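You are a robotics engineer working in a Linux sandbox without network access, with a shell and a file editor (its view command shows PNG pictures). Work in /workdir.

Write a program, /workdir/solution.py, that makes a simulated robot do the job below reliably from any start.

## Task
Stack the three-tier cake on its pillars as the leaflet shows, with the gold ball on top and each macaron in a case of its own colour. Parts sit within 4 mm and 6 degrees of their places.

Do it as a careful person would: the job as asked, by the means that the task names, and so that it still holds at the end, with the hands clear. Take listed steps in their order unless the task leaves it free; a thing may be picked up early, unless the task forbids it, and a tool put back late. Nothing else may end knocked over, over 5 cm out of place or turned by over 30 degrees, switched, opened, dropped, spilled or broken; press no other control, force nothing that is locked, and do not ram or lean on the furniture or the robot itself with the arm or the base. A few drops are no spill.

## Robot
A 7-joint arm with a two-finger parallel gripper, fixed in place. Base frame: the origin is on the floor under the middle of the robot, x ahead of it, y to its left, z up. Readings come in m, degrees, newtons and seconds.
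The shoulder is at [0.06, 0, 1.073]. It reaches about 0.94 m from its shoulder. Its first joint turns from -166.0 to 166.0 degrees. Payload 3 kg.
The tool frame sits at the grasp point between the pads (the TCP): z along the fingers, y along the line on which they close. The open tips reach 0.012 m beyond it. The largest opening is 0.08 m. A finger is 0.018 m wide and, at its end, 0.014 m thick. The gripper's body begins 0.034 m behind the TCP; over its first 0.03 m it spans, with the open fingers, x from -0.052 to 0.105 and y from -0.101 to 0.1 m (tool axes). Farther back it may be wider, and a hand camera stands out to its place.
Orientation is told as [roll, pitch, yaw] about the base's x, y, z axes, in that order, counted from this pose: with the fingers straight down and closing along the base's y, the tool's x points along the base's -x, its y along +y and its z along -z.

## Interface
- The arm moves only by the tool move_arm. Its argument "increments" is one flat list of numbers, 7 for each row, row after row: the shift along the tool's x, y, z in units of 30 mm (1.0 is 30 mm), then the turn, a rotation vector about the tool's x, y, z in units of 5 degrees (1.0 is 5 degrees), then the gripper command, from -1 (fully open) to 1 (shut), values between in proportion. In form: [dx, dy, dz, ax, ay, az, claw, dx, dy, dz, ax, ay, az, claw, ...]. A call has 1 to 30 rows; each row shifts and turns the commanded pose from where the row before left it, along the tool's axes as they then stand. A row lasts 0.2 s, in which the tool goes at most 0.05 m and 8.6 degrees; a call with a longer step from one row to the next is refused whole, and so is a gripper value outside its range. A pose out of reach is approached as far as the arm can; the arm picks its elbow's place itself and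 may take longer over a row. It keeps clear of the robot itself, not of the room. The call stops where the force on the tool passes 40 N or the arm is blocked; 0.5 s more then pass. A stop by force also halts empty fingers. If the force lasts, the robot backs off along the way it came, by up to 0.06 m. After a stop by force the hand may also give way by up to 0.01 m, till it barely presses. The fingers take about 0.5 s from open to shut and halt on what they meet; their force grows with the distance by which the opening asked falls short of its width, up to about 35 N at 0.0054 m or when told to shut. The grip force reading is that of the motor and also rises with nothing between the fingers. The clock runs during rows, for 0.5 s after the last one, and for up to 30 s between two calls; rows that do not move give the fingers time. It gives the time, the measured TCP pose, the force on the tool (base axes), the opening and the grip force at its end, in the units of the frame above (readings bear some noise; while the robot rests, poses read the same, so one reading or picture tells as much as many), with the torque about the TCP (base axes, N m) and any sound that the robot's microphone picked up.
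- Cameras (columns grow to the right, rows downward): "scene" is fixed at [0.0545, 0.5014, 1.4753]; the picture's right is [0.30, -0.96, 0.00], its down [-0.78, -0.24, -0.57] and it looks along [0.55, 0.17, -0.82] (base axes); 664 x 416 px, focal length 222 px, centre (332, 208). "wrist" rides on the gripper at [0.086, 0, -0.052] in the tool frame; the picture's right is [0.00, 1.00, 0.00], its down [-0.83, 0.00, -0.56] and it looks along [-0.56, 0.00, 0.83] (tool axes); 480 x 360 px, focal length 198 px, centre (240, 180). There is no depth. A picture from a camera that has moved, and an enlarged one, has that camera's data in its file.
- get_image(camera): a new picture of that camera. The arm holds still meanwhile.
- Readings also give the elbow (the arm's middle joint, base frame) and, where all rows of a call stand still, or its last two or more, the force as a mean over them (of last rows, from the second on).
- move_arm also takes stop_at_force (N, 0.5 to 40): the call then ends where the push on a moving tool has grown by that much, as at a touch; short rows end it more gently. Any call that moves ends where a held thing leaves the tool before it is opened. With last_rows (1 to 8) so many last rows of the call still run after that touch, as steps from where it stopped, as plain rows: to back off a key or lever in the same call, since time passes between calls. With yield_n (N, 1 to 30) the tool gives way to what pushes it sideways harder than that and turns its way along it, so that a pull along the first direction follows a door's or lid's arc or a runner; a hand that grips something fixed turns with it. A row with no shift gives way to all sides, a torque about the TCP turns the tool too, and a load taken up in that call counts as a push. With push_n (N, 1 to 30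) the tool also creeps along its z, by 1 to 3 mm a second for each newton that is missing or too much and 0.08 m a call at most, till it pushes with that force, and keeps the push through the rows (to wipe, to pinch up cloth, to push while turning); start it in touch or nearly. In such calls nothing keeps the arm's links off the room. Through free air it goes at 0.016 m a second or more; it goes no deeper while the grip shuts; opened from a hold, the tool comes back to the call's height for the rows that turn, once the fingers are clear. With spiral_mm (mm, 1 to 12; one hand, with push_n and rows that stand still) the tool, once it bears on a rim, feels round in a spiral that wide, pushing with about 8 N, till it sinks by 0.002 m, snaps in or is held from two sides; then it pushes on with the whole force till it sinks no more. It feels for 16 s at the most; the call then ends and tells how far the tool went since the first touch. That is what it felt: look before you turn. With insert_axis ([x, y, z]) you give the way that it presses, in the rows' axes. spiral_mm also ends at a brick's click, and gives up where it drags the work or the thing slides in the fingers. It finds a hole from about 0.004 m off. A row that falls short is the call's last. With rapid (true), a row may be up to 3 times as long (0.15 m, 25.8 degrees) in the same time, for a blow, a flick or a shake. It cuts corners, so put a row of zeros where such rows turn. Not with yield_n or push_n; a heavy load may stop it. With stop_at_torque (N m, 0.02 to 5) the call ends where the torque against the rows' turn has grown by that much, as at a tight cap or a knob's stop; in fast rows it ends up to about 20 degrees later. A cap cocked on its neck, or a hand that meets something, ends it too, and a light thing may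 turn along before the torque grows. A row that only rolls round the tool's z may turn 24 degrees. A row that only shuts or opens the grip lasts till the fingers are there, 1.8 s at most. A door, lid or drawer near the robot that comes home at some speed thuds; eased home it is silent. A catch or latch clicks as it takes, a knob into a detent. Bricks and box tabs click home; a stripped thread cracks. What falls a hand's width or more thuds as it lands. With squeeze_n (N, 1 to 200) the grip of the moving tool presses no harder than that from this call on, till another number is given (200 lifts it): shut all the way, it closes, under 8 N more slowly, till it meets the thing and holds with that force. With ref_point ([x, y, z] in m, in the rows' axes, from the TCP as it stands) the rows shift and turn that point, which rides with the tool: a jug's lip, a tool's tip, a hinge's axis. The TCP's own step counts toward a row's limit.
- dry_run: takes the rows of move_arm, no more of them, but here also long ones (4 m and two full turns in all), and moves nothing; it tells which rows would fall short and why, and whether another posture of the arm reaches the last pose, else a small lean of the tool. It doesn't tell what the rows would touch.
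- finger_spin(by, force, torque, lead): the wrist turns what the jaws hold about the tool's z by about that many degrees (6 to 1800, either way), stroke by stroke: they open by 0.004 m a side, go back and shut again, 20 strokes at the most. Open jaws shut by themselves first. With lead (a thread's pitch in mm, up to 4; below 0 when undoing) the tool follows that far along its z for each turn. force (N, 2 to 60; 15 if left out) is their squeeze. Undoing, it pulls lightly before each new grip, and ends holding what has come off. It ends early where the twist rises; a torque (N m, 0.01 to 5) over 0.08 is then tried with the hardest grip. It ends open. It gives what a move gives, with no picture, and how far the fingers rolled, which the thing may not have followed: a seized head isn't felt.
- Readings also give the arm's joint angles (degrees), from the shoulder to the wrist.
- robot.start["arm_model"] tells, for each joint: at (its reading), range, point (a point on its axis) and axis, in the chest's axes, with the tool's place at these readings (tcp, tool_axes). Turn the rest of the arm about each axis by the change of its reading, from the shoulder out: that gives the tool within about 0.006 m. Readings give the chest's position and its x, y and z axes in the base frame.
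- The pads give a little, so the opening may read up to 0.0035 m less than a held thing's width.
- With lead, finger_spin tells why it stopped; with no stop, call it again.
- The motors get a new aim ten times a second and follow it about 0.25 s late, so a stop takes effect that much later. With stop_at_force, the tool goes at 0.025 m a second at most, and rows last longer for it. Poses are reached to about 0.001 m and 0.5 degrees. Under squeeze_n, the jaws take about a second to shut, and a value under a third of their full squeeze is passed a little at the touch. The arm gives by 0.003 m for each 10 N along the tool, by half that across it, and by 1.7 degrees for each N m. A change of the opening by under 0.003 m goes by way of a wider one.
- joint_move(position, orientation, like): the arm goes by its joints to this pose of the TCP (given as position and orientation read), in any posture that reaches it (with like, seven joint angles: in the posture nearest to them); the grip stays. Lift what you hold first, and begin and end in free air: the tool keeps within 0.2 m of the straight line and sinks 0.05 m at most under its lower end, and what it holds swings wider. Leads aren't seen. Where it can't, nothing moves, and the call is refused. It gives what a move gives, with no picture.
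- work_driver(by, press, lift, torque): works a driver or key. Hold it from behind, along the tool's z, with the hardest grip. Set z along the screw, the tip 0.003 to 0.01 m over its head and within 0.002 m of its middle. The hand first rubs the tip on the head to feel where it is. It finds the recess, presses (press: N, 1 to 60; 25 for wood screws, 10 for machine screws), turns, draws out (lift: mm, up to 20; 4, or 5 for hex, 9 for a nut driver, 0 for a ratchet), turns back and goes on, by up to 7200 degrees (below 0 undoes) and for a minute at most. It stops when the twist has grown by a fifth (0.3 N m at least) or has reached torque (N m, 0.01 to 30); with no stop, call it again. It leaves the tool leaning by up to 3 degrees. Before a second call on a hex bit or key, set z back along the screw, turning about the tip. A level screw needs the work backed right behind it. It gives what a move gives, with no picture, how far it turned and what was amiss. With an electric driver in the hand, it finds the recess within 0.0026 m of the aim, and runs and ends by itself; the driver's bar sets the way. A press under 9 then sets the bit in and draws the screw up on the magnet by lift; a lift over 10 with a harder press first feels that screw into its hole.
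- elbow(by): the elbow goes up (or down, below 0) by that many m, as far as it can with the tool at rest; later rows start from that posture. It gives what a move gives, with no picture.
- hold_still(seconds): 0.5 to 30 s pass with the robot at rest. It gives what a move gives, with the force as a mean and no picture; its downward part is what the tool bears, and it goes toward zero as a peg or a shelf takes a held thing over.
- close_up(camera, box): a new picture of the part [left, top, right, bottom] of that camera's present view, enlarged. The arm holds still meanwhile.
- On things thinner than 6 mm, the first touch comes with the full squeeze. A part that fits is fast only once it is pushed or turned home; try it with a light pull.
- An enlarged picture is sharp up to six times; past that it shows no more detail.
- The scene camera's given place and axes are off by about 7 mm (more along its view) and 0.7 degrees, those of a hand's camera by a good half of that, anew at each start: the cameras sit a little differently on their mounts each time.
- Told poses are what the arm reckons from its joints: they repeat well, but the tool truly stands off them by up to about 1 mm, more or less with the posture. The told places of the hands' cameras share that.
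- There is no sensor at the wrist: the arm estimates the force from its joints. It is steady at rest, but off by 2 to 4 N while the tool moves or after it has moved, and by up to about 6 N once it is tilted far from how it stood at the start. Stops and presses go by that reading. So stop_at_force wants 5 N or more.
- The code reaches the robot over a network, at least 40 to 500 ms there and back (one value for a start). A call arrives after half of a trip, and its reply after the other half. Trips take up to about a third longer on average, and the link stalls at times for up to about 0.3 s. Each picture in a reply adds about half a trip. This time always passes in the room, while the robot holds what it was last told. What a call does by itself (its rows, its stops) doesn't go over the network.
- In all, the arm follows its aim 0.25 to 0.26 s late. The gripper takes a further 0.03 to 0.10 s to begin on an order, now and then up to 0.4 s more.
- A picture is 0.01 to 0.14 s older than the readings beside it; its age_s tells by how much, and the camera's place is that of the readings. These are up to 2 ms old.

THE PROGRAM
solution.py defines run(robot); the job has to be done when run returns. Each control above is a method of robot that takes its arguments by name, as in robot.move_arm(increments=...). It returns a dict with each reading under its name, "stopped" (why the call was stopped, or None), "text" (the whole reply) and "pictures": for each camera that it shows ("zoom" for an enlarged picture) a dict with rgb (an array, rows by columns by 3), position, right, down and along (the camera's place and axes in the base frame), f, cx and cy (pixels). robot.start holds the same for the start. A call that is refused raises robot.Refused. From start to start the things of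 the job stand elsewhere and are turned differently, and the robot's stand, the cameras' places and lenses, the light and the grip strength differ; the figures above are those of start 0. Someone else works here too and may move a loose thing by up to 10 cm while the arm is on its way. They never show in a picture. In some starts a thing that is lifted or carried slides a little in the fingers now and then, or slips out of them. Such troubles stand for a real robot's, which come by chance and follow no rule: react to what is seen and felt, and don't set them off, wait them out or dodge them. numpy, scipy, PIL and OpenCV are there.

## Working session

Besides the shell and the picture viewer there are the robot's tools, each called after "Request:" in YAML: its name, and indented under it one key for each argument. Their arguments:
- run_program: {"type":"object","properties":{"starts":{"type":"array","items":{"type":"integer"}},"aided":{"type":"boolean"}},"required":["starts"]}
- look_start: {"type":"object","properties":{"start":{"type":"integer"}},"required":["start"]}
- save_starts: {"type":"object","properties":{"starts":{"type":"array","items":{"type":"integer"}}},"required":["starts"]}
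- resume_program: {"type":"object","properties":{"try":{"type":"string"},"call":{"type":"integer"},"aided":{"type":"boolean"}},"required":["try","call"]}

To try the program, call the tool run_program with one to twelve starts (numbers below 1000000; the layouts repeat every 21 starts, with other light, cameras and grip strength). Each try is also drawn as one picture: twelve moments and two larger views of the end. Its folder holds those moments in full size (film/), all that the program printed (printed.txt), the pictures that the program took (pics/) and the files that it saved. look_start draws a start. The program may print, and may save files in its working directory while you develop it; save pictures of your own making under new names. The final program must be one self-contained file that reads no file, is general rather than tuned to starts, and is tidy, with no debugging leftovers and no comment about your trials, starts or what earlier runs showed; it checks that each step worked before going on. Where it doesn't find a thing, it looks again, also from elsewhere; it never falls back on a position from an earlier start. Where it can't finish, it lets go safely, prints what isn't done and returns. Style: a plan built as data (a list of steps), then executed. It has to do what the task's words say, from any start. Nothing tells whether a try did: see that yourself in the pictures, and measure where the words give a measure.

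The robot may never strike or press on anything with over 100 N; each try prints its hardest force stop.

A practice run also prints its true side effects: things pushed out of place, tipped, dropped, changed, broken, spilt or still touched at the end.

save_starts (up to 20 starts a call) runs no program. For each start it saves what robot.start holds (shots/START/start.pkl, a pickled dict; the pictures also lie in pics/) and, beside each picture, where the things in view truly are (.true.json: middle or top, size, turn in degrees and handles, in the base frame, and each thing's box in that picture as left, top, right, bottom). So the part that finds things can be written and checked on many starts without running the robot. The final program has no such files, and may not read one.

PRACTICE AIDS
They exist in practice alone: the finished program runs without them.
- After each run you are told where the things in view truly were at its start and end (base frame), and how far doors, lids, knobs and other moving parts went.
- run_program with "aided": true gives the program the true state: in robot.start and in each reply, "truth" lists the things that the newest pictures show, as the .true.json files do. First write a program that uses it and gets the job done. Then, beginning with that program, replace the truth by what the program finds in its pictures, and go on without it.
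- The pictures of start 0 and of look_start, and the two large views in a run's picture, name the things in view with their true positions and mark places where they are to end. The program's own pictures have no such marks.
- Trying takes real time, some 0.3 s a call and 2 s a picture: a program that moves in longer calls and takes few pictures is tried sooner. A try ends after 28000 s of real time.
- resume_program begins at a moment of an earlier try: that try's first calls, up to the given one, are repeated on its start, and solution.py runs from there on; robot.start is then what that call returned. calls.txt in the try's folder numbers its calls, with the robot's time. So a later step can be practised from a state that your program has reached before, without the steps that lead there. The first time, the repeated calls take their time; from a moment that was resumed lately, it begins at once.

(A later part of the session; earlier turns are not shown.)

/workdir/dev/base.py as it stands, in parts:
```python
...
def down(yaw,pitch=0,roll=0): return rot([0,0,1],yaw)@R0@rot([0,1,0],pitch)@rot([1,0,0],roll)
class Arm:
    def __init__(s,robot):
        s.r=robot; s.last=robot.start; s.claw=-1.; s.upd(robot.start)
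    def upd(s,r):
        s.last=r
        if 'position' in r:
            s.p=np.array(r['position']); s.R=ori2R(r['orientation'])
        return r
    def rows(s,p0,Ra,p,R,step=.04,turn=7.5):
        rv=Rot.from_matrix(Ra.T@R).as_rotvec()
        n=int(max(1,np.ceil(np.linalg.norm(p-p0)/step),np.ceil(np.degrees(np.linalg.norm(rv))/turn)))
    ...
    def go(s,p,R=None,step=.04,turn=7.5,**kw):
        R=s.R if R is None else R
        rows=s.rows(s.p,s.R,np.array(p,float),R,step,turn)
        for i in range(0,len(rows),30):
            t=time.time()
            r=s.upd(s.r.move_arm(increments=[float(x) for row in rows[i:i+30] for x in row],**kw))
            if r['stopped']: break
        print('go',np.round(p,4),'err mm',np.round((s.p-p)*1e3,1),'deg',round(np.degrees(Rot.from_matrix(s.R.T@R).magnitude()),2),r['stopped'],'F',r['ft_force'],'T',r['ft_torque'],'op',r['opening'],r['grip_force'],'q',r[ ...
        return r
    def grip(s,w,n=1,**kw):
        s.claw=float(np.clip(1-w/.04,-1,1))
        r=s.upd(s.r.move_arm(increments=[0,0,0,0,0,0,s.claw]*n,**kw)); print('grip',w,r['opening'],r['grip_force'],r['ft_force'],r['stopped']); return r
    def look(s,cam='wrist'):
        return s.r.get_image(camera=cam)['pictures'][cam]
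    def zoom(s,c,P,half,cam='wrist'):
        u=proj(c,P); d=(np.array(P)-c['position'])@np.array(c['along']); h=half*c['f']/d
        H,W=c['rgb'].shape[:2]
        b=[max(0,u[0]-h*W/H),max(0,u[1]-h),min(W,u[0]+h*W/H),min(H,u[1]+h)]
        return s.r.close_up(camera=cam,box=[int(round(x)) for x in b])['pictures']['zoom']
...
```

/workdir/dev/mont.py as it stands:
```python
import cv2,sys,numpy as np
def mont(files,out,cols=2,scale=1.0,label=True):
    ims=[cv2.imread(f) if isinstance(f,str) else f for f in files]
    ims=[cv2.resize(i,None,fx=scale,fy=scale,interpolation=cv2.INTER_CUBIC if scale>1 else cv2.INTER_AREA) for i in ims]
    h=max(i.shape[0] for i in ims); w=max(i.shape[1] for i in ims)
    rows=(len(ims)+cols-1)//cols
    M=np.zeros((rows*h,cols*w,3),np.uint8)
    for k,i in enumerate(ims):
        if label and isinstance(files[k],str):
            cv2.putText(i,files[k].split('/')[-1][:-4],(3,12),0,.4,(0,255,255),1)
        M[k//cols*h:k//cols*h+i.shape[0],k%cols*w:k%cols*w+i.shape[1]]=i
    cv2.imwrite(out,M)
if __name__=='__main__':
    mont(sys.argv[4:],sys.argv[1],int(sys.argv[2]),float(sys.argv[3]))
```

View /tmp/a.png

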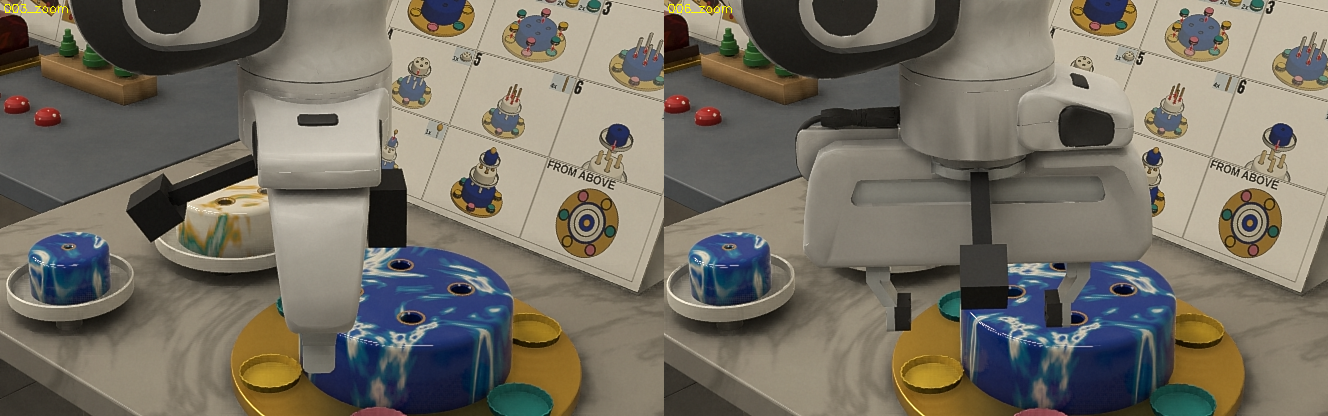

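View /tmp/b.png

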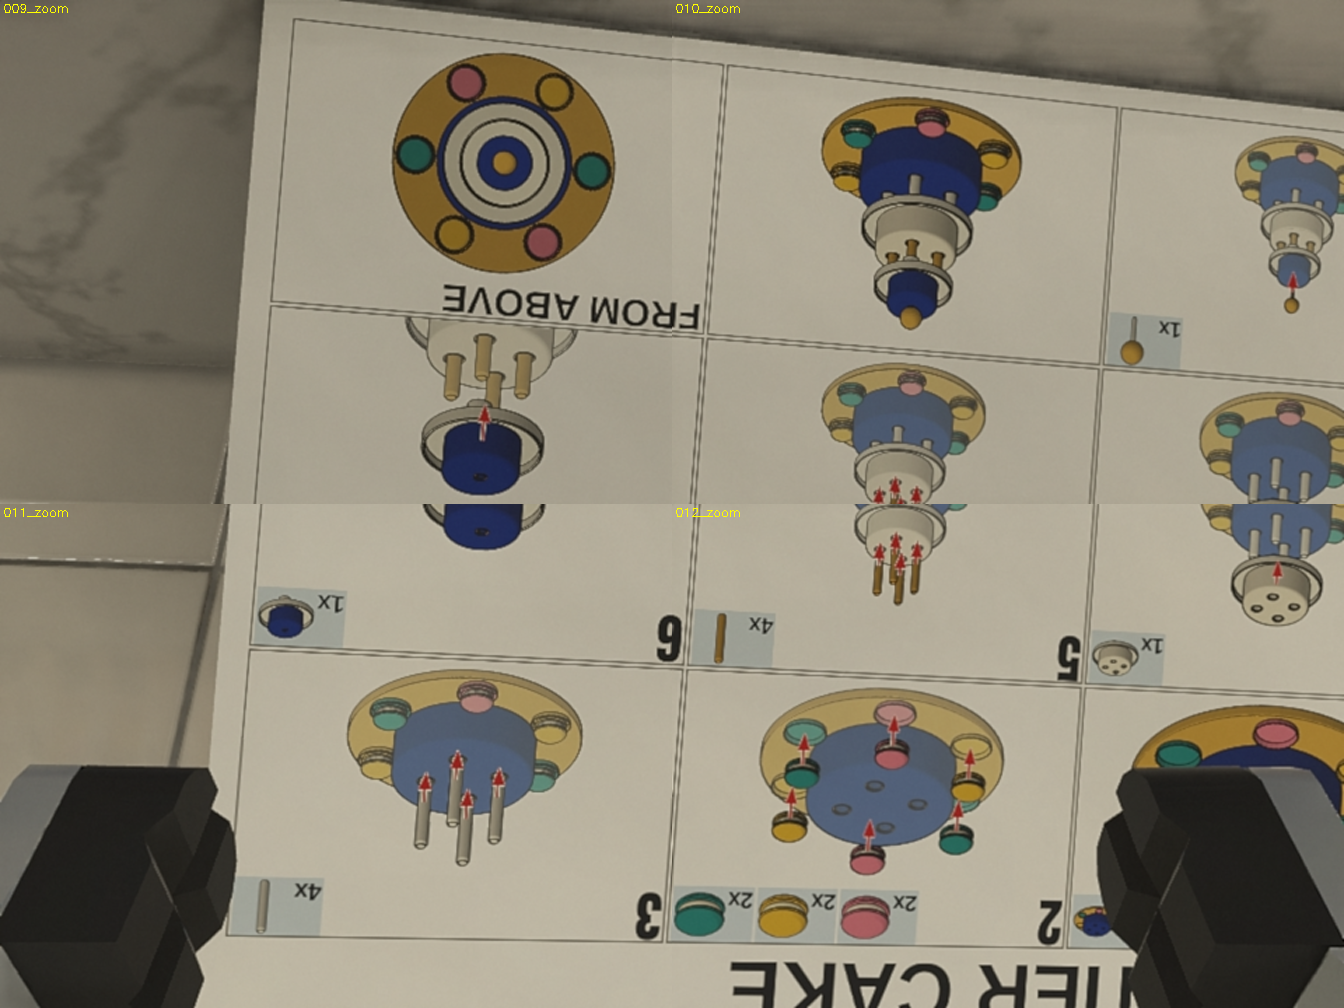

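```bash
cd /workdir; cat >> dev/base.py <<'E'
CAM=np.array([.086,0,-.052])
def campose(c,yaw,pitch):
    R=down(yaw,pitch); return np.array(c)-R@CAM,R
E
cat dev/base.py > solution.py; cat >> solution.py <<'E'
def run(robot):
    a=Arm(robot)
    robot.close_up(camera='wrist',box=[110,230,190,290])
    a.grip(.02,3); robot.close_up(camera='wrist',box=[195,235,285,303]);a.grip(.08,3)
    T=np.array([.028,.561,.77]); M=np.array([.128,.736,.774]); B=np.array([.31,.47,.8])
    a.go([.35,.3,1.05],down(45))
    a.go(*campose([.31,.47,1.08],60,30)); c=a.look(); a.zoom(c,B,.12)
    a.go(*campose([.128,.736,1.0],80,30)); c=a.look(); a.zoom(c,M,.09)
    a.go(*campose([.028,.561,1.0],90,30)); c=a.look(); a.zoom(c,T,.07)
    a.go(*campose([.03,.38,.95],90,-30))
    a.go(*campose([.03,.38,.765],90,-35)); c=a.look(); a.zoom(c,T,.055); a.zoom(c,M,.07); a.zoom(c,B,.1)
    a.go(*campose([.03,.38,.95],90,-30))
    a.go(*campose([.15,.53,.95],90,-30))
    a.go(*campose([.14,.55,.775],90,-30)); c=a.look(); a.zoom(c,M,.07); a.zoom(c,T,.06)
    a.go(*campose([.15,.53,.98],90,-30))
    a.go([.35,.3,1.05],down(45))
    a.go(*campose([.58,.3,1.05],30,30)); c=a.look(); a.zoom(c,[.59,.31,.8],.09)
    a.go(*campose([.61,.14,.92],10,30)); c=a.look(); a.zoom(c,[.614,.144,.754],.05); a.zoom(c,[.554,-.008,.752],.04)
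E
```

```text
(no output)
```

Request:
run_program:
  starts: [0]
  aided: true

```text
start 0: the program crashed; ended at 18 s after 20 calls; force stops 0; side effects: none; picture: runs/004_start0/film.png
truly, at the start (base frame, m): middle tier middle [0.128, 0.736, 0.774], turned -84.0 degrees; top tier middle [0.028, 0.561, 0.77], turned -46.0 degrees; long pillar middle [0.562, 0.398, 0.801], turned 130.0 degrees; long pillar middle [0.592, 0.363, 0.801], turned 130.0 degrees; long pillar middle [0.621, 0.327, 0.801], turned 130.0 degrees; long pillar middle [0.65, 0.292, 0.801], turned 130.0 degrees; short pillar middle [0.521, 0.363, 0.792], turned 130.0 degrees; short pillar middle [0.55, 0.328, 0.792], turned 130.0 degrees; short pillar middle [0.58, 0.293, 0.792], turned 130.0 degrees; short pillar middle [0.609, 0.257, 0.792], turned 130.0 degrees; chocolate ball middle [0.614, 0.144, 0.754], turned -108.0 degrees; teal macaron middle [0.689, 0.448, 0.752], turned 0.0 degrees; yellow macaron middle [0.441, 0.227, 0.757], turned -146.0 degrees; pink macaron middle [0.554, -0.008, 0.752], turned -42.0 degrees; teal macaron middle [0.458, 0.058, 0.752], turned -159.0 degrees; yellow macaron middle [0.77, 0.293, 0.752], turned -140.0 degrees
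truly, at the end (base frame, m): middle tier middle [0.128, 0.736, 0.774], turned -84.0 degrees; top tier middle [0.028, 0.561, 0.77], turned -46.0 degrees; long pillar middle [0.562, 0.398, 0.801], turned 130.0 degrees; long pillar middle [0.592, 0.363, 0.801], turned 130.0 degrees; long pillar middle [0.621, 0.327, 0.801], turned 130.0 degrees; long pillar middle [0.65, 0.292, 0.801], turned 130.0 degrees; short pillar middle [0.521, 0.363, 0.792], turned 130.0 degrees; short pillar middle [0.55, 0.328, 0.792], turned 130.0 degrees; short pillar middle [0.58, 0.293, 0.792], turned 130.0 degrees; short pillar middle [0.609, 0.257, 0.792], turned 130.0 degrees; chocolate ball middle [0.614, 0.144, 0.754], turned -108.0 degrees; teal macaron middle [0.689, 0.448, 0.752], turned 0.0 degrees; yellow macaron middle [0.441, 0.227, 0.757], turned -146.0 degrees; yellow macaron middle [0.77, 0.293, 0.752], turned -140.0 degrees; pink macaron middle [0.633, 0.062, 0.752], turned 127.0 degrees; bottom tier middle [0.325, 0.438, 0.776], turned -45.0 degrees
grip 0.02 0.0203 0.0 [0.1, -0.5, 0.2] None
grip 0.08 0.08 0.1 [0.1, -0.2, -0.2] None
go [0.35 0.3  1.05] err mm [-1.   0.2  0.1] deg 0.14 None F [1.0, 2.8, 0.4] T [-0.17, -0.05, 0.1] op 0.08 0.1 q [23.9, -22.8, 21.3, 144.2, 9.4, 57.6, -6.6] t 5.8
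go [0.3342 0.512  0.992 ] err mm [ 0.8 -0.1  0.2] deg 0.1 None F [1.7, 1.8, 0.2] T [0.1, 0.0, 0.02] op 0.08 0.1 q [37.4, 32.9, 30.9, 86.1, -12.1, 95.4, 10.4] t 7.6
go [0.1364 0.7837 0.912 ] err mm [  84.2 -117.2   33.5] deg 8.65 None F [2.6, 0.1, 0.2] T [0.1, 0.22, 0.05] op 0.08 0.0 q [69.1, 70.6, 26.8, 24.0, -20.4, 117.5, 9.5] t 9.9
go [0.028  0.6095 0.912 ] err mm [0.6 0.2 0. ] deg 0.26 None F [2.0, 2.8, -2.1] T [-0.1, -0.03, -0.03] op 0.08 0.0 q [66.9, 45.8, 35.5, 80.4, -19.7, 91.6, 15.2] t 12.2
go [0.03   0.4805 0.948 ] err mm [ 1.3  0.  -0.6] deg 0.22 None F [0.4, 2.2, -1.0] T [-0.2, 0.19, 0.15] op 0.08 0.1 q [56.3, -4.5, 41.8, 157.7, 18.1, -4.3, -9.7] t 14.7
go [0.03   0.4803 0.7717] err mm [-2.   0.3  0.7] deg 0.29 None F [0.3, -0.8, 1.6] T [0.02, -0.05, 0.22] op 0.08 0.0 q [28.4, 45.3, 52.8, 138.4, -141.8, 30.0, 111.3] t 18.1
Traceback (most recent call last):
  File "solution.py", line 61, in run
    a.go(*campose([.03,.38,.765],90,-35)); c=a.look(); a.zoom(c,T,.055); a.zoom(c,M,.07); a.zoom(c,B,.1)
                                                                                          ~~~~~~^^^^^^^^
  File "solution.py", line 43, in zoom
    return s.r.close_up(camera=cam,box=[int(round(x)) for x in b])['pictures']['zoom']
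           ~~~~~~~~~~~~^^^^^^^^^^^^^^^^^^^^^^^^^^^^^^^^^^^^^^^^^^^
Refused: -175 is not a number from 0 to 480
```

```bash
cd /workdir; ls runs/004_start0/pics/*.png; python3 dev/mont.py /tmp/a.png 3 1 $(ls runs/004_start0/pics/*.png | tail -n +3)
```

```text
runs/004_start0/pics/000_scene.png
runs/004_start0/pics/000_wrist.png
runs/004_start0/pics/001_zoom.png
runs/004_start0/pics/003_zoom.png
runs/004_start0/pics/008_wrist.png
runs/004_start0/pics/009_zoom.png
runs/004_start0/pics/011_wrist.png
runs/004_start0/pics/012_zoom.png
runs/004_start0/pics/015_wrist.png
runs/004_start0/pics/016_zoom.png
runs/004_start0/pics/020_wrist.png
runs/004_start0/pics/021_zoom.png
runs/004_start0/pics/022_zoom.png
```

View /tmp/a.png

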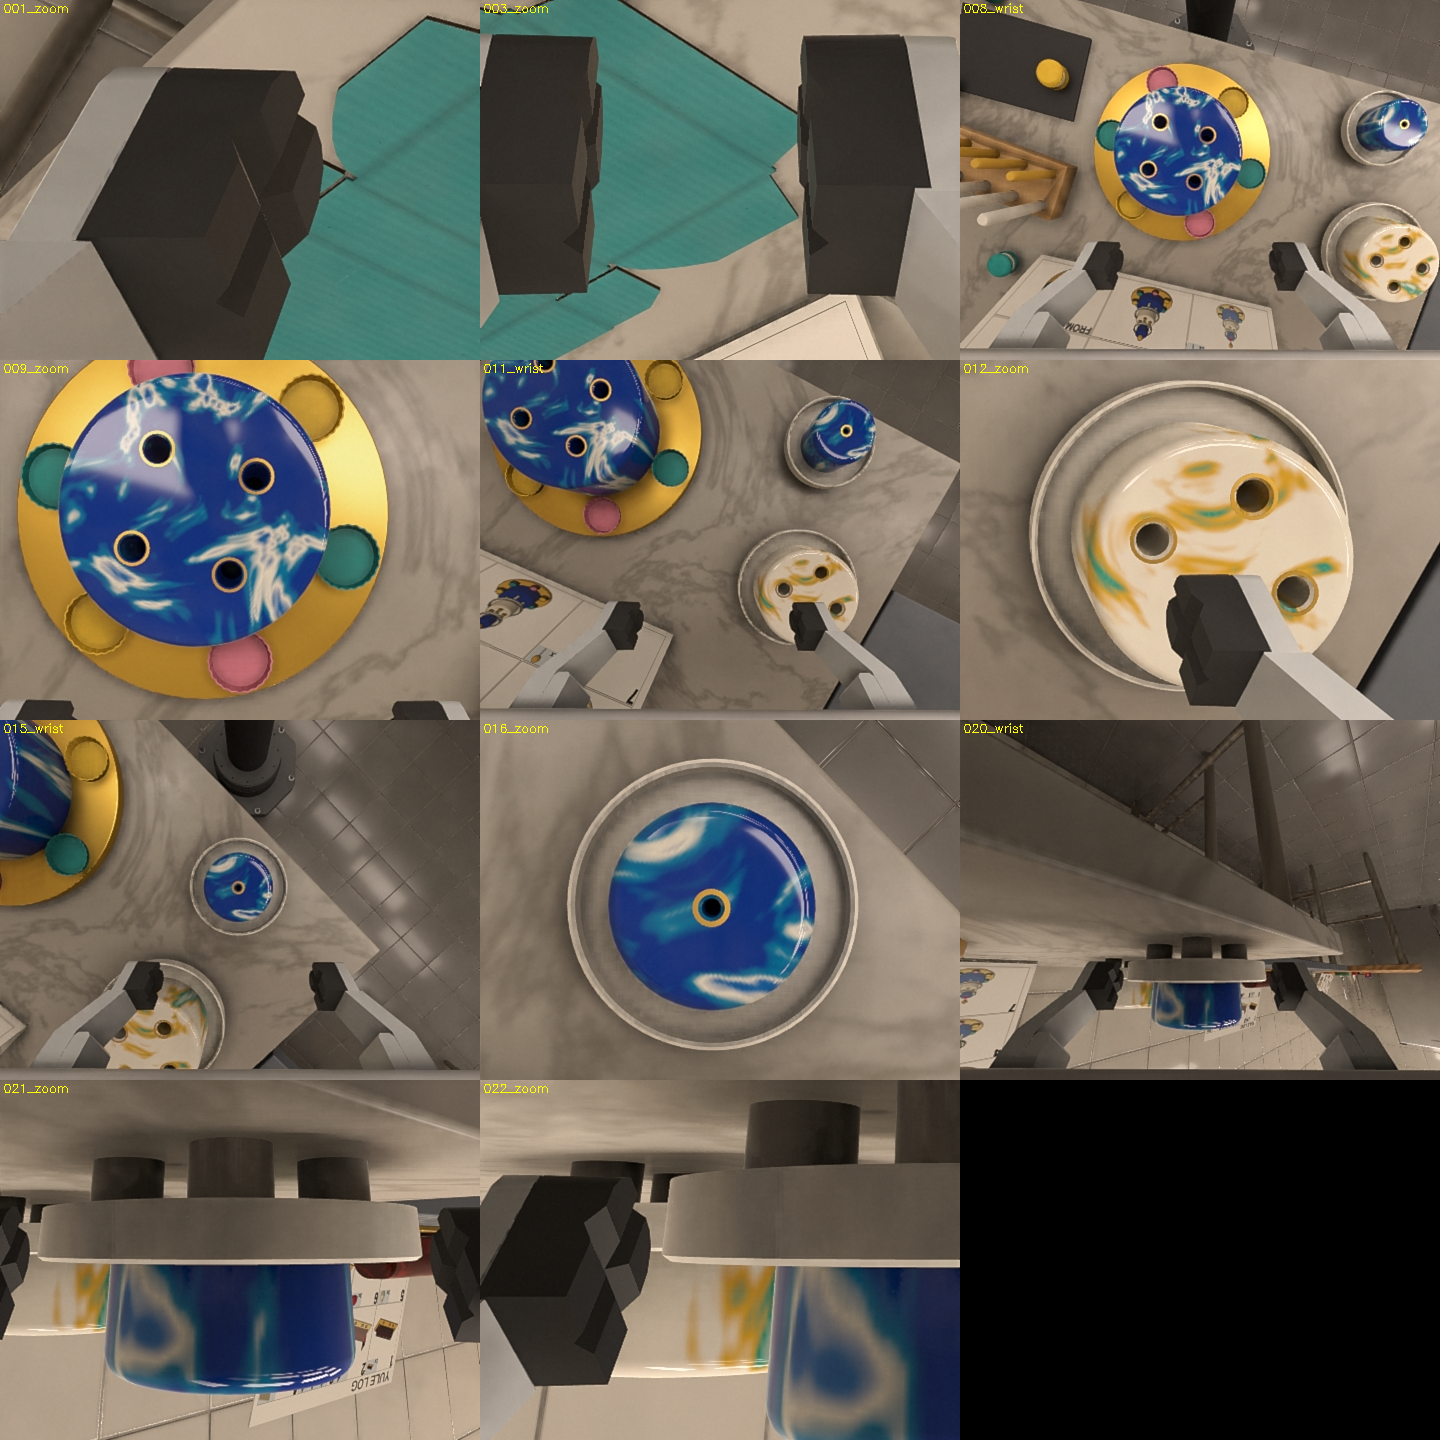

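```bash
cd /workdir; python3 -c "
import json,numpy as np
for s in range(10):
    T=json.load(open(f'shots/{s}/pics/000_scene.true.json'))['things']
    L=[t for t in T if t['name']=='long pillar']; S=[t for t in T if t['name']=='short pillar']
    c=np.mean([t['centre'] for t in L+S],0); yaw=np.radians(L[0]['yaw'])
    print(s,'rack',c.round(3),L[0]['yaw'],L[0]['foot_top_z'],len(L),len(S))
    print('   ',[(t['name'][:6],*np.round(t['centre'],3).tolist(),t['tilt'], round(float(np.hypot(t['centre'][0]-.06,t['centre'][1])),2)) for t in T if 'pillar' not in t['name']])
" | sed "s/'//g"
python3 -c "
import cv2,numpy as np
i=[cv2.imread(f'/workdir/shots/{s}/pics/000_wrist.png') for s in range(1,10)]
cv2.imwrite('/tmp/a.png',np.vstack([np.hstack(i[k:k+3]) for k in (0,3,6)]))"
```

```text
0 rack [0.586 0.328 0.796] 130.0 [0.746, 0.856] 4 4
    [(middle, 0.128, 0.736, 0.774, 0, 0.74), (top ti, 0.028, 0.561, 0.77, 0, 0.56), (chocol, 0.614, 0.144, 0.754, 70, 0.57), (teal m, 0.689, 0.448, 0.752, 0, 0.77), (yellow, 0.441, 0.227, 0.757, 0, 0.44), (pink m, 0.554, -0.008, 0.752, 0, 0.49), (teal m, 0.458, 0.058, 0.752, 0, 0.4), (yellow, 0.77, 0.293, 0.752, 0, 0.77)]
1 rack [0.707 0.397 0.796] 125.0 [0.746, 0.856] 4 4
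    [(middle, 0.231, 0.713, 0.774, 0, 0.73), (top ti, 0.031, 0.678, 0.77, 0, 0.68), (chocol, 0.632, 0.083, 0.751, 76, 0.58), (teal m, 0.503, 0.309, 0.757, 0, 0.54), (yellow, 0.75, 0.177, 0.752, 0, 0.71), (pink m, 0.477, 0.244, 0.757, 0, 0.48), (teal m, 0.39, 0.222, 0.755, 12, 0.4), (yellow, 0.537, 0.057, 0.752, 0, 0.48)]
2 rack [0.528 0.377 0.796] 135.0 [0.746, 0.856] 4 4
    [(middle, 0.093, 0.749, 0.774, 0, 0.75), (top ti, -0.018, 0.598, 0.77, 0, 0.6), (chocol, 0.414, 0.384, 0.751, 76, 0.52), (teal m, 0.335, 0.21, 0.755, 14, 0.35), (yellow, 0.419, 0.165, 0.757, 0, 0.4), (pink m, 0.55, 0.152, 0.752, 0, 0.51), (teal m, 0.515, 0.267, 0.753, 6, 0.53), (yellow, 0.694, 0.437, 0.752, 0, 0.77)]
3 rack [0.787 0.179 0.796] 137.0 [0.746, 0.856] 4 4
    [(middle, 0.351, 0.565, 0.774, 0, 0.64), (top ti, 0.202, 0.453, 0.77, 0, 0.47), (chocol, 0.776, 0.393, 0.751, 76, 0.82), (teal m, 0.595, 0.13, 0.757, 0, 0.55), (yellow, 0.782, 0.056, 0.756, 20, 0.72), (pink m, 0.734, -0.074, 0.752, 0, 0.68), (teal m, 0.659, -0.002, 0.757, 0, 0.6), (yellow, 0.713, 0.038, 0.757, 0, 0.65)]
4 rack [0.761 0.346 0.796] 160.0 [0.746, 0.856] 4 4
    [(middle, 0.25, 0.693, 0.774, 0, 0.72), (top ti, 0.101, 0.586, 0.77, 0, 0.59), (chocol, 0.601, 0.148, 0.756, 76, 0.56), (teal m, 0.707, 0.008, 0.752, 0, 0.65), (yellow, 0.464, 0.172, 0.756, 18, 0.44), (pink m, 0.662, 0.188, 0.754, 10, 0.63), (teal m, 0.58, 0.206, 0.757, 0, 0.56), (yellow, 0.597, 0.017, 0.755, 13, 0.54)]
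5 rack [0.599 0.306 0.796] 135.0 [0.746, 0.856] 4 4
    [(middle, 0.139, 0.72, 0.774, 0, 0.72), (top ti, 0.006, 0.588, 0.77, 0, 0.59), (chocol, 0.582, 0.224, 0.751, 76, 0.57), (teal m, 0.75, 0.399, 0.752, 0, 0.8), (yellow, 0.36, 0.214, 0.755, 12, 0.37), (pink m, 0.741, 0.165, 0.752, 0, 0.7), (teal m, 0.437, 0.272, 0.757, 0, 0.46), (yellow, 0.803, 0.346, 0.752, 0, 0.82)]
6 rack [0.714 0.241 0.796] 136.0 [0.746, 0.856] 4 4
    [(middle, 0.296, 0.633, 0.774, 0, 0.68), (top ti, 0.106, 0.578, 0.77, 0, 0.58), (chocol, 0.825, 0.319, 0.751, 76, 0.83), (teal m, 0.631, 0.075, 0.757, 0, 0.58), (yellow, 0.556, 0.267, 0.755, 15, 0.56), (pink m, 0.726, 0.054, 0.752, 0, 0.67), (teal m, 0.614, 0.001, 0.755, 13, 0.55), (yellow, 0.771, 0.399, 0.752, 0, 0.82)]
7 rack [0.694 0.294 0.796] 138.0 [0.746, 0.856] 4 4
    [(middle, 0.273, 0.677, 0.774, 0, 0.71), (top ti, 0.159, 0.53, 0.77, 0, 0.54), (chocol, 0.807, 0.439, 0.751, 76, 0.87), (teal m, 0.549, 0.107, 0.757, 0, 0.5), (yellow, 0.562, 0.231, 0.757, 0, 0.55), (pink m, 0.891, 0.217, 0.752, 0, 0.86), (teal m, 0.622, 0.158, 0.757, 0, 0.58), (yellow, 0.76, 0.058, 0.752, 0, 0.7)]
8 rack [0.588 0.327 0.796] 140.0 [0.746, 0.856] 4 4
    [(middle, 0.142, 0.74, 0.774, 0, 0.74), (top ti, 0.051, 0.585, 0.77, 0, 0.59), (chocol, 0.741, 0.369, 0.751, 76, 0.77), (teal m, 0.657, 0.048, 0.752, 0, 0.6), (yellow, 0.48, 0.198, 0.757, 0, 0.46), (pink m, 0.405, 0.119, 0.752, 0, 0.36), (teal m, 0.543, 0.074, 0.756, 19, 0.49), (yellow, 0.743, 0.187, 0.752, 0, 0.71)]
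9 rack [0.599 0.377 0.796] 135.0 [0.746, 0.856] 4 4
    [(middle, 0.173, 0.776, 0.774, 0, 0.78), (top ti, 0.054, 0.591, 0.77, 0, 0.59), (chocol, 0.61, 0.239, 0.751, 76, 0.6), (teal m, 0.462, 0.114, 0.752, 0, 0.42), (yellow, 0.396, 0.267, 0.757, 0, 0.43), (pink m, 0.573, 0.136, 0.752, 0, 0.53), (teal m, 0.429, 0.203, 0.754, 11, 0.42), (yellow, 0.652, 0.544, 0.752, 0, 0.8)]
```

View /tmp/a.png

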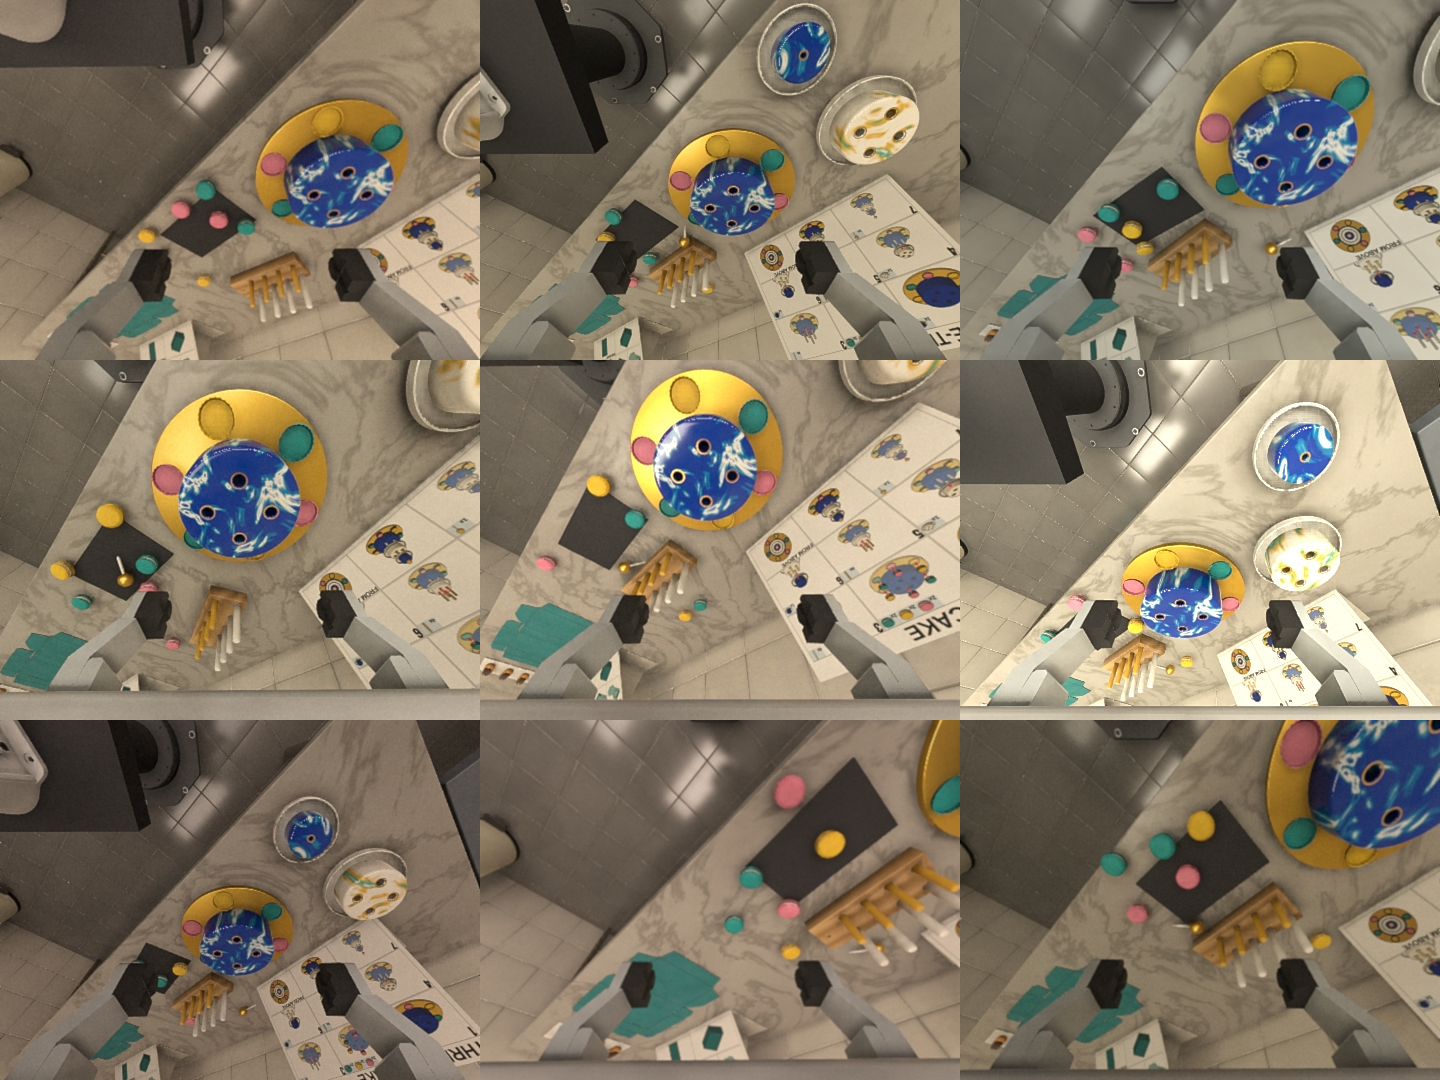

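```bash
cd /workdir; python3 - <<'E'
s=open('dev/base.py').read()
s=s.replace("b=[max(0,u[0]-h*W/H),max(0,u[1]-h),min(W,u[0]+h*W/H),min(H,u[1]+h)]","h=min(max(h,H/12),H/2); w=h*W/H; u=[np.clip(u[0],w,W-w),np.clip(u[1],h,H-h)]; b=[u[0]-w,u[1]-h,u[0]+w,u[1]+h]")
s=s.replace("    def look(s,cam='wrist'):\n        return s.r.get_image(camera=cam)['pictures'][cam]","    def look(s,cam='wrist'):\n        r=s.r.get_image(camera=cam); s.lastlook=r; return r['pictures'][cam]")
s=s.replace("        print('go'","        if s.verbose: print('go'").replace("class Arm:\n","class Arm:\n    verbose=True\n")
s+='''
def aim(P,d,yaw,tilt):
    """camera at distance d from P, looking at it, view tilted from vertical by tilt"""
    R=down(yaw,34.1-tilt); al=R@np.array([-.5616,0,.8274]); c=np.array(P)-d*al
    return c-R@CAM,R
'''
open('dev/base.py','w').write(s)
E
cat dev/base.py > solution.py; cat >> solution.py <<'E'
def run(robot):
    a=Arm(robot); a.verbose=False
    B=np.array([.325,.438,.812]); T=np.array([.028,.561,.77]); M=np.array([.128,.736,.774])
    a.go([.35,.3,1.05],down(45))
    for yaw,tilt,d in [(50,0,.26),(50,30,.26),(50,50,.26),(130,30,.26),(170,10,.26),(90,15,.2),(-20,30,.26),(-60,10,.26),(0,50,.26)]:
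        a.go(*aim(B,d,yaw,tilt)); robot.hold_still(seconds=.5); c=a.look(); a.zoom(c,B,.06); a.zoom(c,B-[0,0,.05],.15)
    print(a.lastlook.keys()); print(a.lastlook['text'])
    a.go([.35,.3,1.05],down(45))
    print(robot.dry_run(increments=[-20,0,0,0,0,0,-1]))
    print(robot.dry_run(increments=[0,0,0,0,0,40,-1,0,0,1,0,0,0,-1])['text'])
    print(robot.dry_run(increments=[0,0,1,0,0,0,-1])['text'])
    for P,d,yaw,tilt in [(M,.22,80,35),(M,.2,100,60),(T,.2,90,0),(T,.2,90,40),(T,.2,110,60)]:
        a.go(*aim(P,d,yaw,tilt)); robot.hold_still(seconds=.5); c=a.look(); a.zoom(c,P,.085 if P is M else .06)
    a.go([.35,.3,1.05],down(45))
    K=np.array([.586,.328,.8])
    for P,d,yaw,tilt,h in [(K,.26,40,0,.1),(K,.26,40,40,.1),(K,.26,100,30,.1),([.614,.144,.754],.17,10,5,.05),([.614,.144,.754],.17,-20,45,.05),([.554,-.008,.752],.15,0,0,.03),([.554,-.008,.752],.15,0,65,.03)]:
        a.go(*aim(P,d,yaw,tilt)); robot.hold_still(seconds=.5); c=a.look(); a.zoom(c,P,h)
    a.go([.35,.3,1.05],down(45))
    a.go([.42,.52,1.2],down(0,-20)); c=a.look('scene'); a.zoom(c,a.p,.02,'scene')
    for yaw,pit,rol in [(10,-20,0),(60,-20,0),(100,0,0),(140,0,-30)]:
        a.go([.3,.55,1.25],down(yaw,pit,rol));robot.hold_still(seconds=.5);c=a.look('scene'); a.zoom(c,a.p+a.R[:,1]*.04,.02,'scene');a.zoom(c,a.p-a.R[:,2]*.05,.12,'scene')
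E
```

```text
(no output)
```

Request:
run_program:
  starts: [0]
  aided: true

```text
start 0: the program ran to its end; ended at 101 s after 123 calls; force stops 0; side effects: none; picture: runs/005_start0/film.png
truly, at the start (base frame, m): middle tier middle [0.128, 0.736, 0.774], turned -84.0 degrees; top tier middle [0.028, 0.561, 0.77], turned -46.0 degrees; long pillar middle [0.562, 0.398, 0.801], turned 130.0 degrees; long pillar middle [0.592, 0.363, 0.801], turned 130.0 degrees; long pillar middle [0.621, 0.327, 0.801], turned 130.0 degrees; long pillar middle [0.65, 0.292, 0.801], turned 130.0 degrees; short pillar middle [0.521, 0.363, 0.792], turned 130.0 degrees; short pillar middle [0.55, 0.328, 0.792], turned 130.0 degrees; short pillar middle [0.58, 0.293, 0.792], turned 130.0 degrees; short pillar middle [0.609, 0.257, 0.792], turned 130.0 degrees; chocolate ball middle [0.614, 0.144, 0.754], turned -108.0 degrees; teal macaron middle [0.689, 0.448, 0.752], turned 0.0 degrees; yellow macaron middle [0.441, 0.227, 0.757], turned -146.0 degrees; pink macaron middle [0.554, -0.008, 0.752], turned -42.0 degrees; teal macaron middle [0.458, 0.058, 0.752], turned -159.0 degrees; yellow macaron middle [0.77, 0.293, 0.752], turned -140.0 degrees
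truly, at the end (base frame, m): middle tier middle [0.128, 0.736, 0.774], turned -84.0 degrees; top tier middle [0.028, 0.561, 0.77], turned -46.0 degrees; long pillar middle [0.562, 0.398, 0.801], turned 130.0 degrees; long pillar middle [0.592, 0.363, 0.801], turned 130.0 degrees; long pillar middle [0.621, 0.327, 0.801], turned 130.0 degrees; long pillar middle [0.65, 0.292, 0.801], turned 130.0 degrees; short pillar middle [0.521, 0.363, 0.792], turned 130.0 degrees; short pillar middle [0.55, 0.328, 0.792], turned 130.0 degrees; short pillar middle [0.58, 0.293, 0.792], turned 130.0 degrees; short pillar middle [0.609, 0.257, 0.792], turned 130.0 degrees; chocolate ball middle [0.614, 0.144, 0.754], turned -108.0 degrees; teal macaron middle [0.689, 0.448, 0.752], turned 0.0 degrees; yellow macaron middle [0.441, 0.227, 0.757], turned -146.0 degrees; pink macaron middle [0.554, -0.008, 0.752], turned -42.0 degrees; teal macaron middle [0.458, 0.058, 0.752], turned -159.0 degrees; yellow macaron middle [0.77, 0.293, 0.752], turned -140.0 degrees
: [{'name': 'middle tier', 'centre': [0.128, 0.736, 0.774], 'size': [0.164, 0.164, 0.068], 'yaw': -84.0, 'tilt': 0, 'foot_top_z': [0.74, 0.808]}, {'name': 'top tier', 'centre': [0.028, 0.561, 0.77], 'size': [0.116, 0.116, 0.06], 'yaw': -46.0, 'tilt': 0, 'foot_top_z': [0.74, 0.8]}, {'name': 'long pillar', 'centre': [0.562, 0.398, 0.801], 'size': [0.016, 0.016, 0.11], 'yaw': 130.0, 'tilt': 0, 'foot_top_z': [0.746, 0.856]}, {'name': 'long pillar', 'centre': [0.592, 0.363, 0.801], 'size': [0.016, 0.016, 0.11], 'yaw': 130.0, 'tilt': 0, 'foot_top_z': [0.746, 0.856]}, {'name': 'long pillar', 'centre': [0.621, 0.327, 0.801], 'size': [0.016, 0.016, 0.11], 'yaw': 130.0, 'tilt': 0, 'foot_top_z': [0.746, 0.856]}, {'name': 'long pillar',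 'centre': [0.65, 0.292, 0.801], 'size': [0.016, 0.016, 0.11], 'yaw': 130.0, 'tilt': 0, 'foot_top_z': [0.746, 0.856]}, {'name': 'short pillar', 'centre': [0.521, 0.363, 0.792], 'size': [0.014, 0.014, 0.092], 'yaw': 130.0, 'tilt': 0, 'foot_top_z': [0.746, 0.838]}, {'name': 'short pillar', 'centre': [0.55, 0.328, 0.792], 'size': [0.014, 0.014, 0.092], 'yaw': 130.0, 'tilt': 0, 'foot_top_z': [0.746, 0.838]}, {'name': 'short pillar', 'centre': [0.58, 0.293, 0.792], 'size': [0.014, 0.014, 0.092], 'yaw': 130.0, 'tilt': 0, 'foot_top_z': [0.746, 0.838]}, {'name': 'short pillar', 'centre': [0.609, 0.257, 0.792], 'size': [0.014, 0.014, 0.092], 'yaw': 130.0, 'tilt': 0, 'foot_top_z': [0.746, 0.838]}, {'name': 'chocolate ball', 'centre': [0.614, 0.144, 0.754], 'size': [0.032, 0.032, 0.072], 'yaw': -108.0, 'tilt': 70, 'foot_top_z': [0.726, 0.781]}, {'name': 'teal macaron', 'centre': [0.689, 0.448, 0.752], 'size': [0.041, 0.041, 0.024], 'yaw': 0.0, 'tilt': 0, 'foot_top_z': [0.74, 0.764]}, {'name': 'yellow macaron', 'centre': [0.441, 0.227, 0.757], 'size': [0.041, 0.041, 0.024], 'yaw': -146.0, 'tilt': 0, 'foot_top_z': [0.745, 0.769]}, {'name': 'pink macaron', 'centre': [0.554, -0.008, 0.752], 'size': [0.041, 0.041, 0.024], 'yaw': -42.0, 'tilt': 0, 'foot_top_z': [0.74, 0.764]}, {'name': 'teal macaron', 'centre': [0.458, 0.058, 0.752], 'size': [0.041, 0.041, 0.024], 'yaw': -159.0, 'tilt': 0, 'foot_top_z': [0.74, 0.764]}, {'name': 'yellow macaron', 'centre': [0.77, 0.293, 0.752], 'size': [0.041, 0.041, 0.024], 'yaw': -140.0, 'tilt': 0, 'foot_top_z': [0.74, 0.764]}], 'pictures': {}}
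would fall short: row 1, 2 (row 1: the arm would meet the robot's body; short by 0.0 m and 50.0 degrees; another posture of the arm reaches the last pose)
every row is in reach
```

```bash
cd /workdir; cut -c1-400 runs/005_start0/printed.txt | head; ls runs/005_start0/pics/*zoom.png | wc -l;  python3 dev/mont.py /tmp/a.png 4 .9 $(ls runs/005_start0/pics/*zoom.png | sed -n '5,6p;9p;19,31p'); python3 dev/mont.py /tmp/b.png 2 1 $(ls runs/005_start0/pics/*zoom.png | tail -8)
```

```text
dict_keys(['stopped', 'text', 'taken', 'truth', 'pictures'])
taken
{'stopped': None, 'text': 'would fall short: row 1 (row 1: the arm is stretched; short by 0.233 m and 0.0 degrees; no clear posture reaches the last pose from here)', 'would fall short': 'row 1 (row 1: the arm is stretched; short by 0.233 m and 0.0 degrees; no clear posture reaches the last pose from here)', 'truth': [{'name': 'middle tier', 'centre': [0.128, 0.736, 0.774], 'size': [0.164, 0.164, 
would fall short: row 1, 2 (row 1: the arm would meet the robot's body; short by 0.0 m and 50.0 degrees; another posture of the arm reaches the last pose)
every row is in reach
39
```

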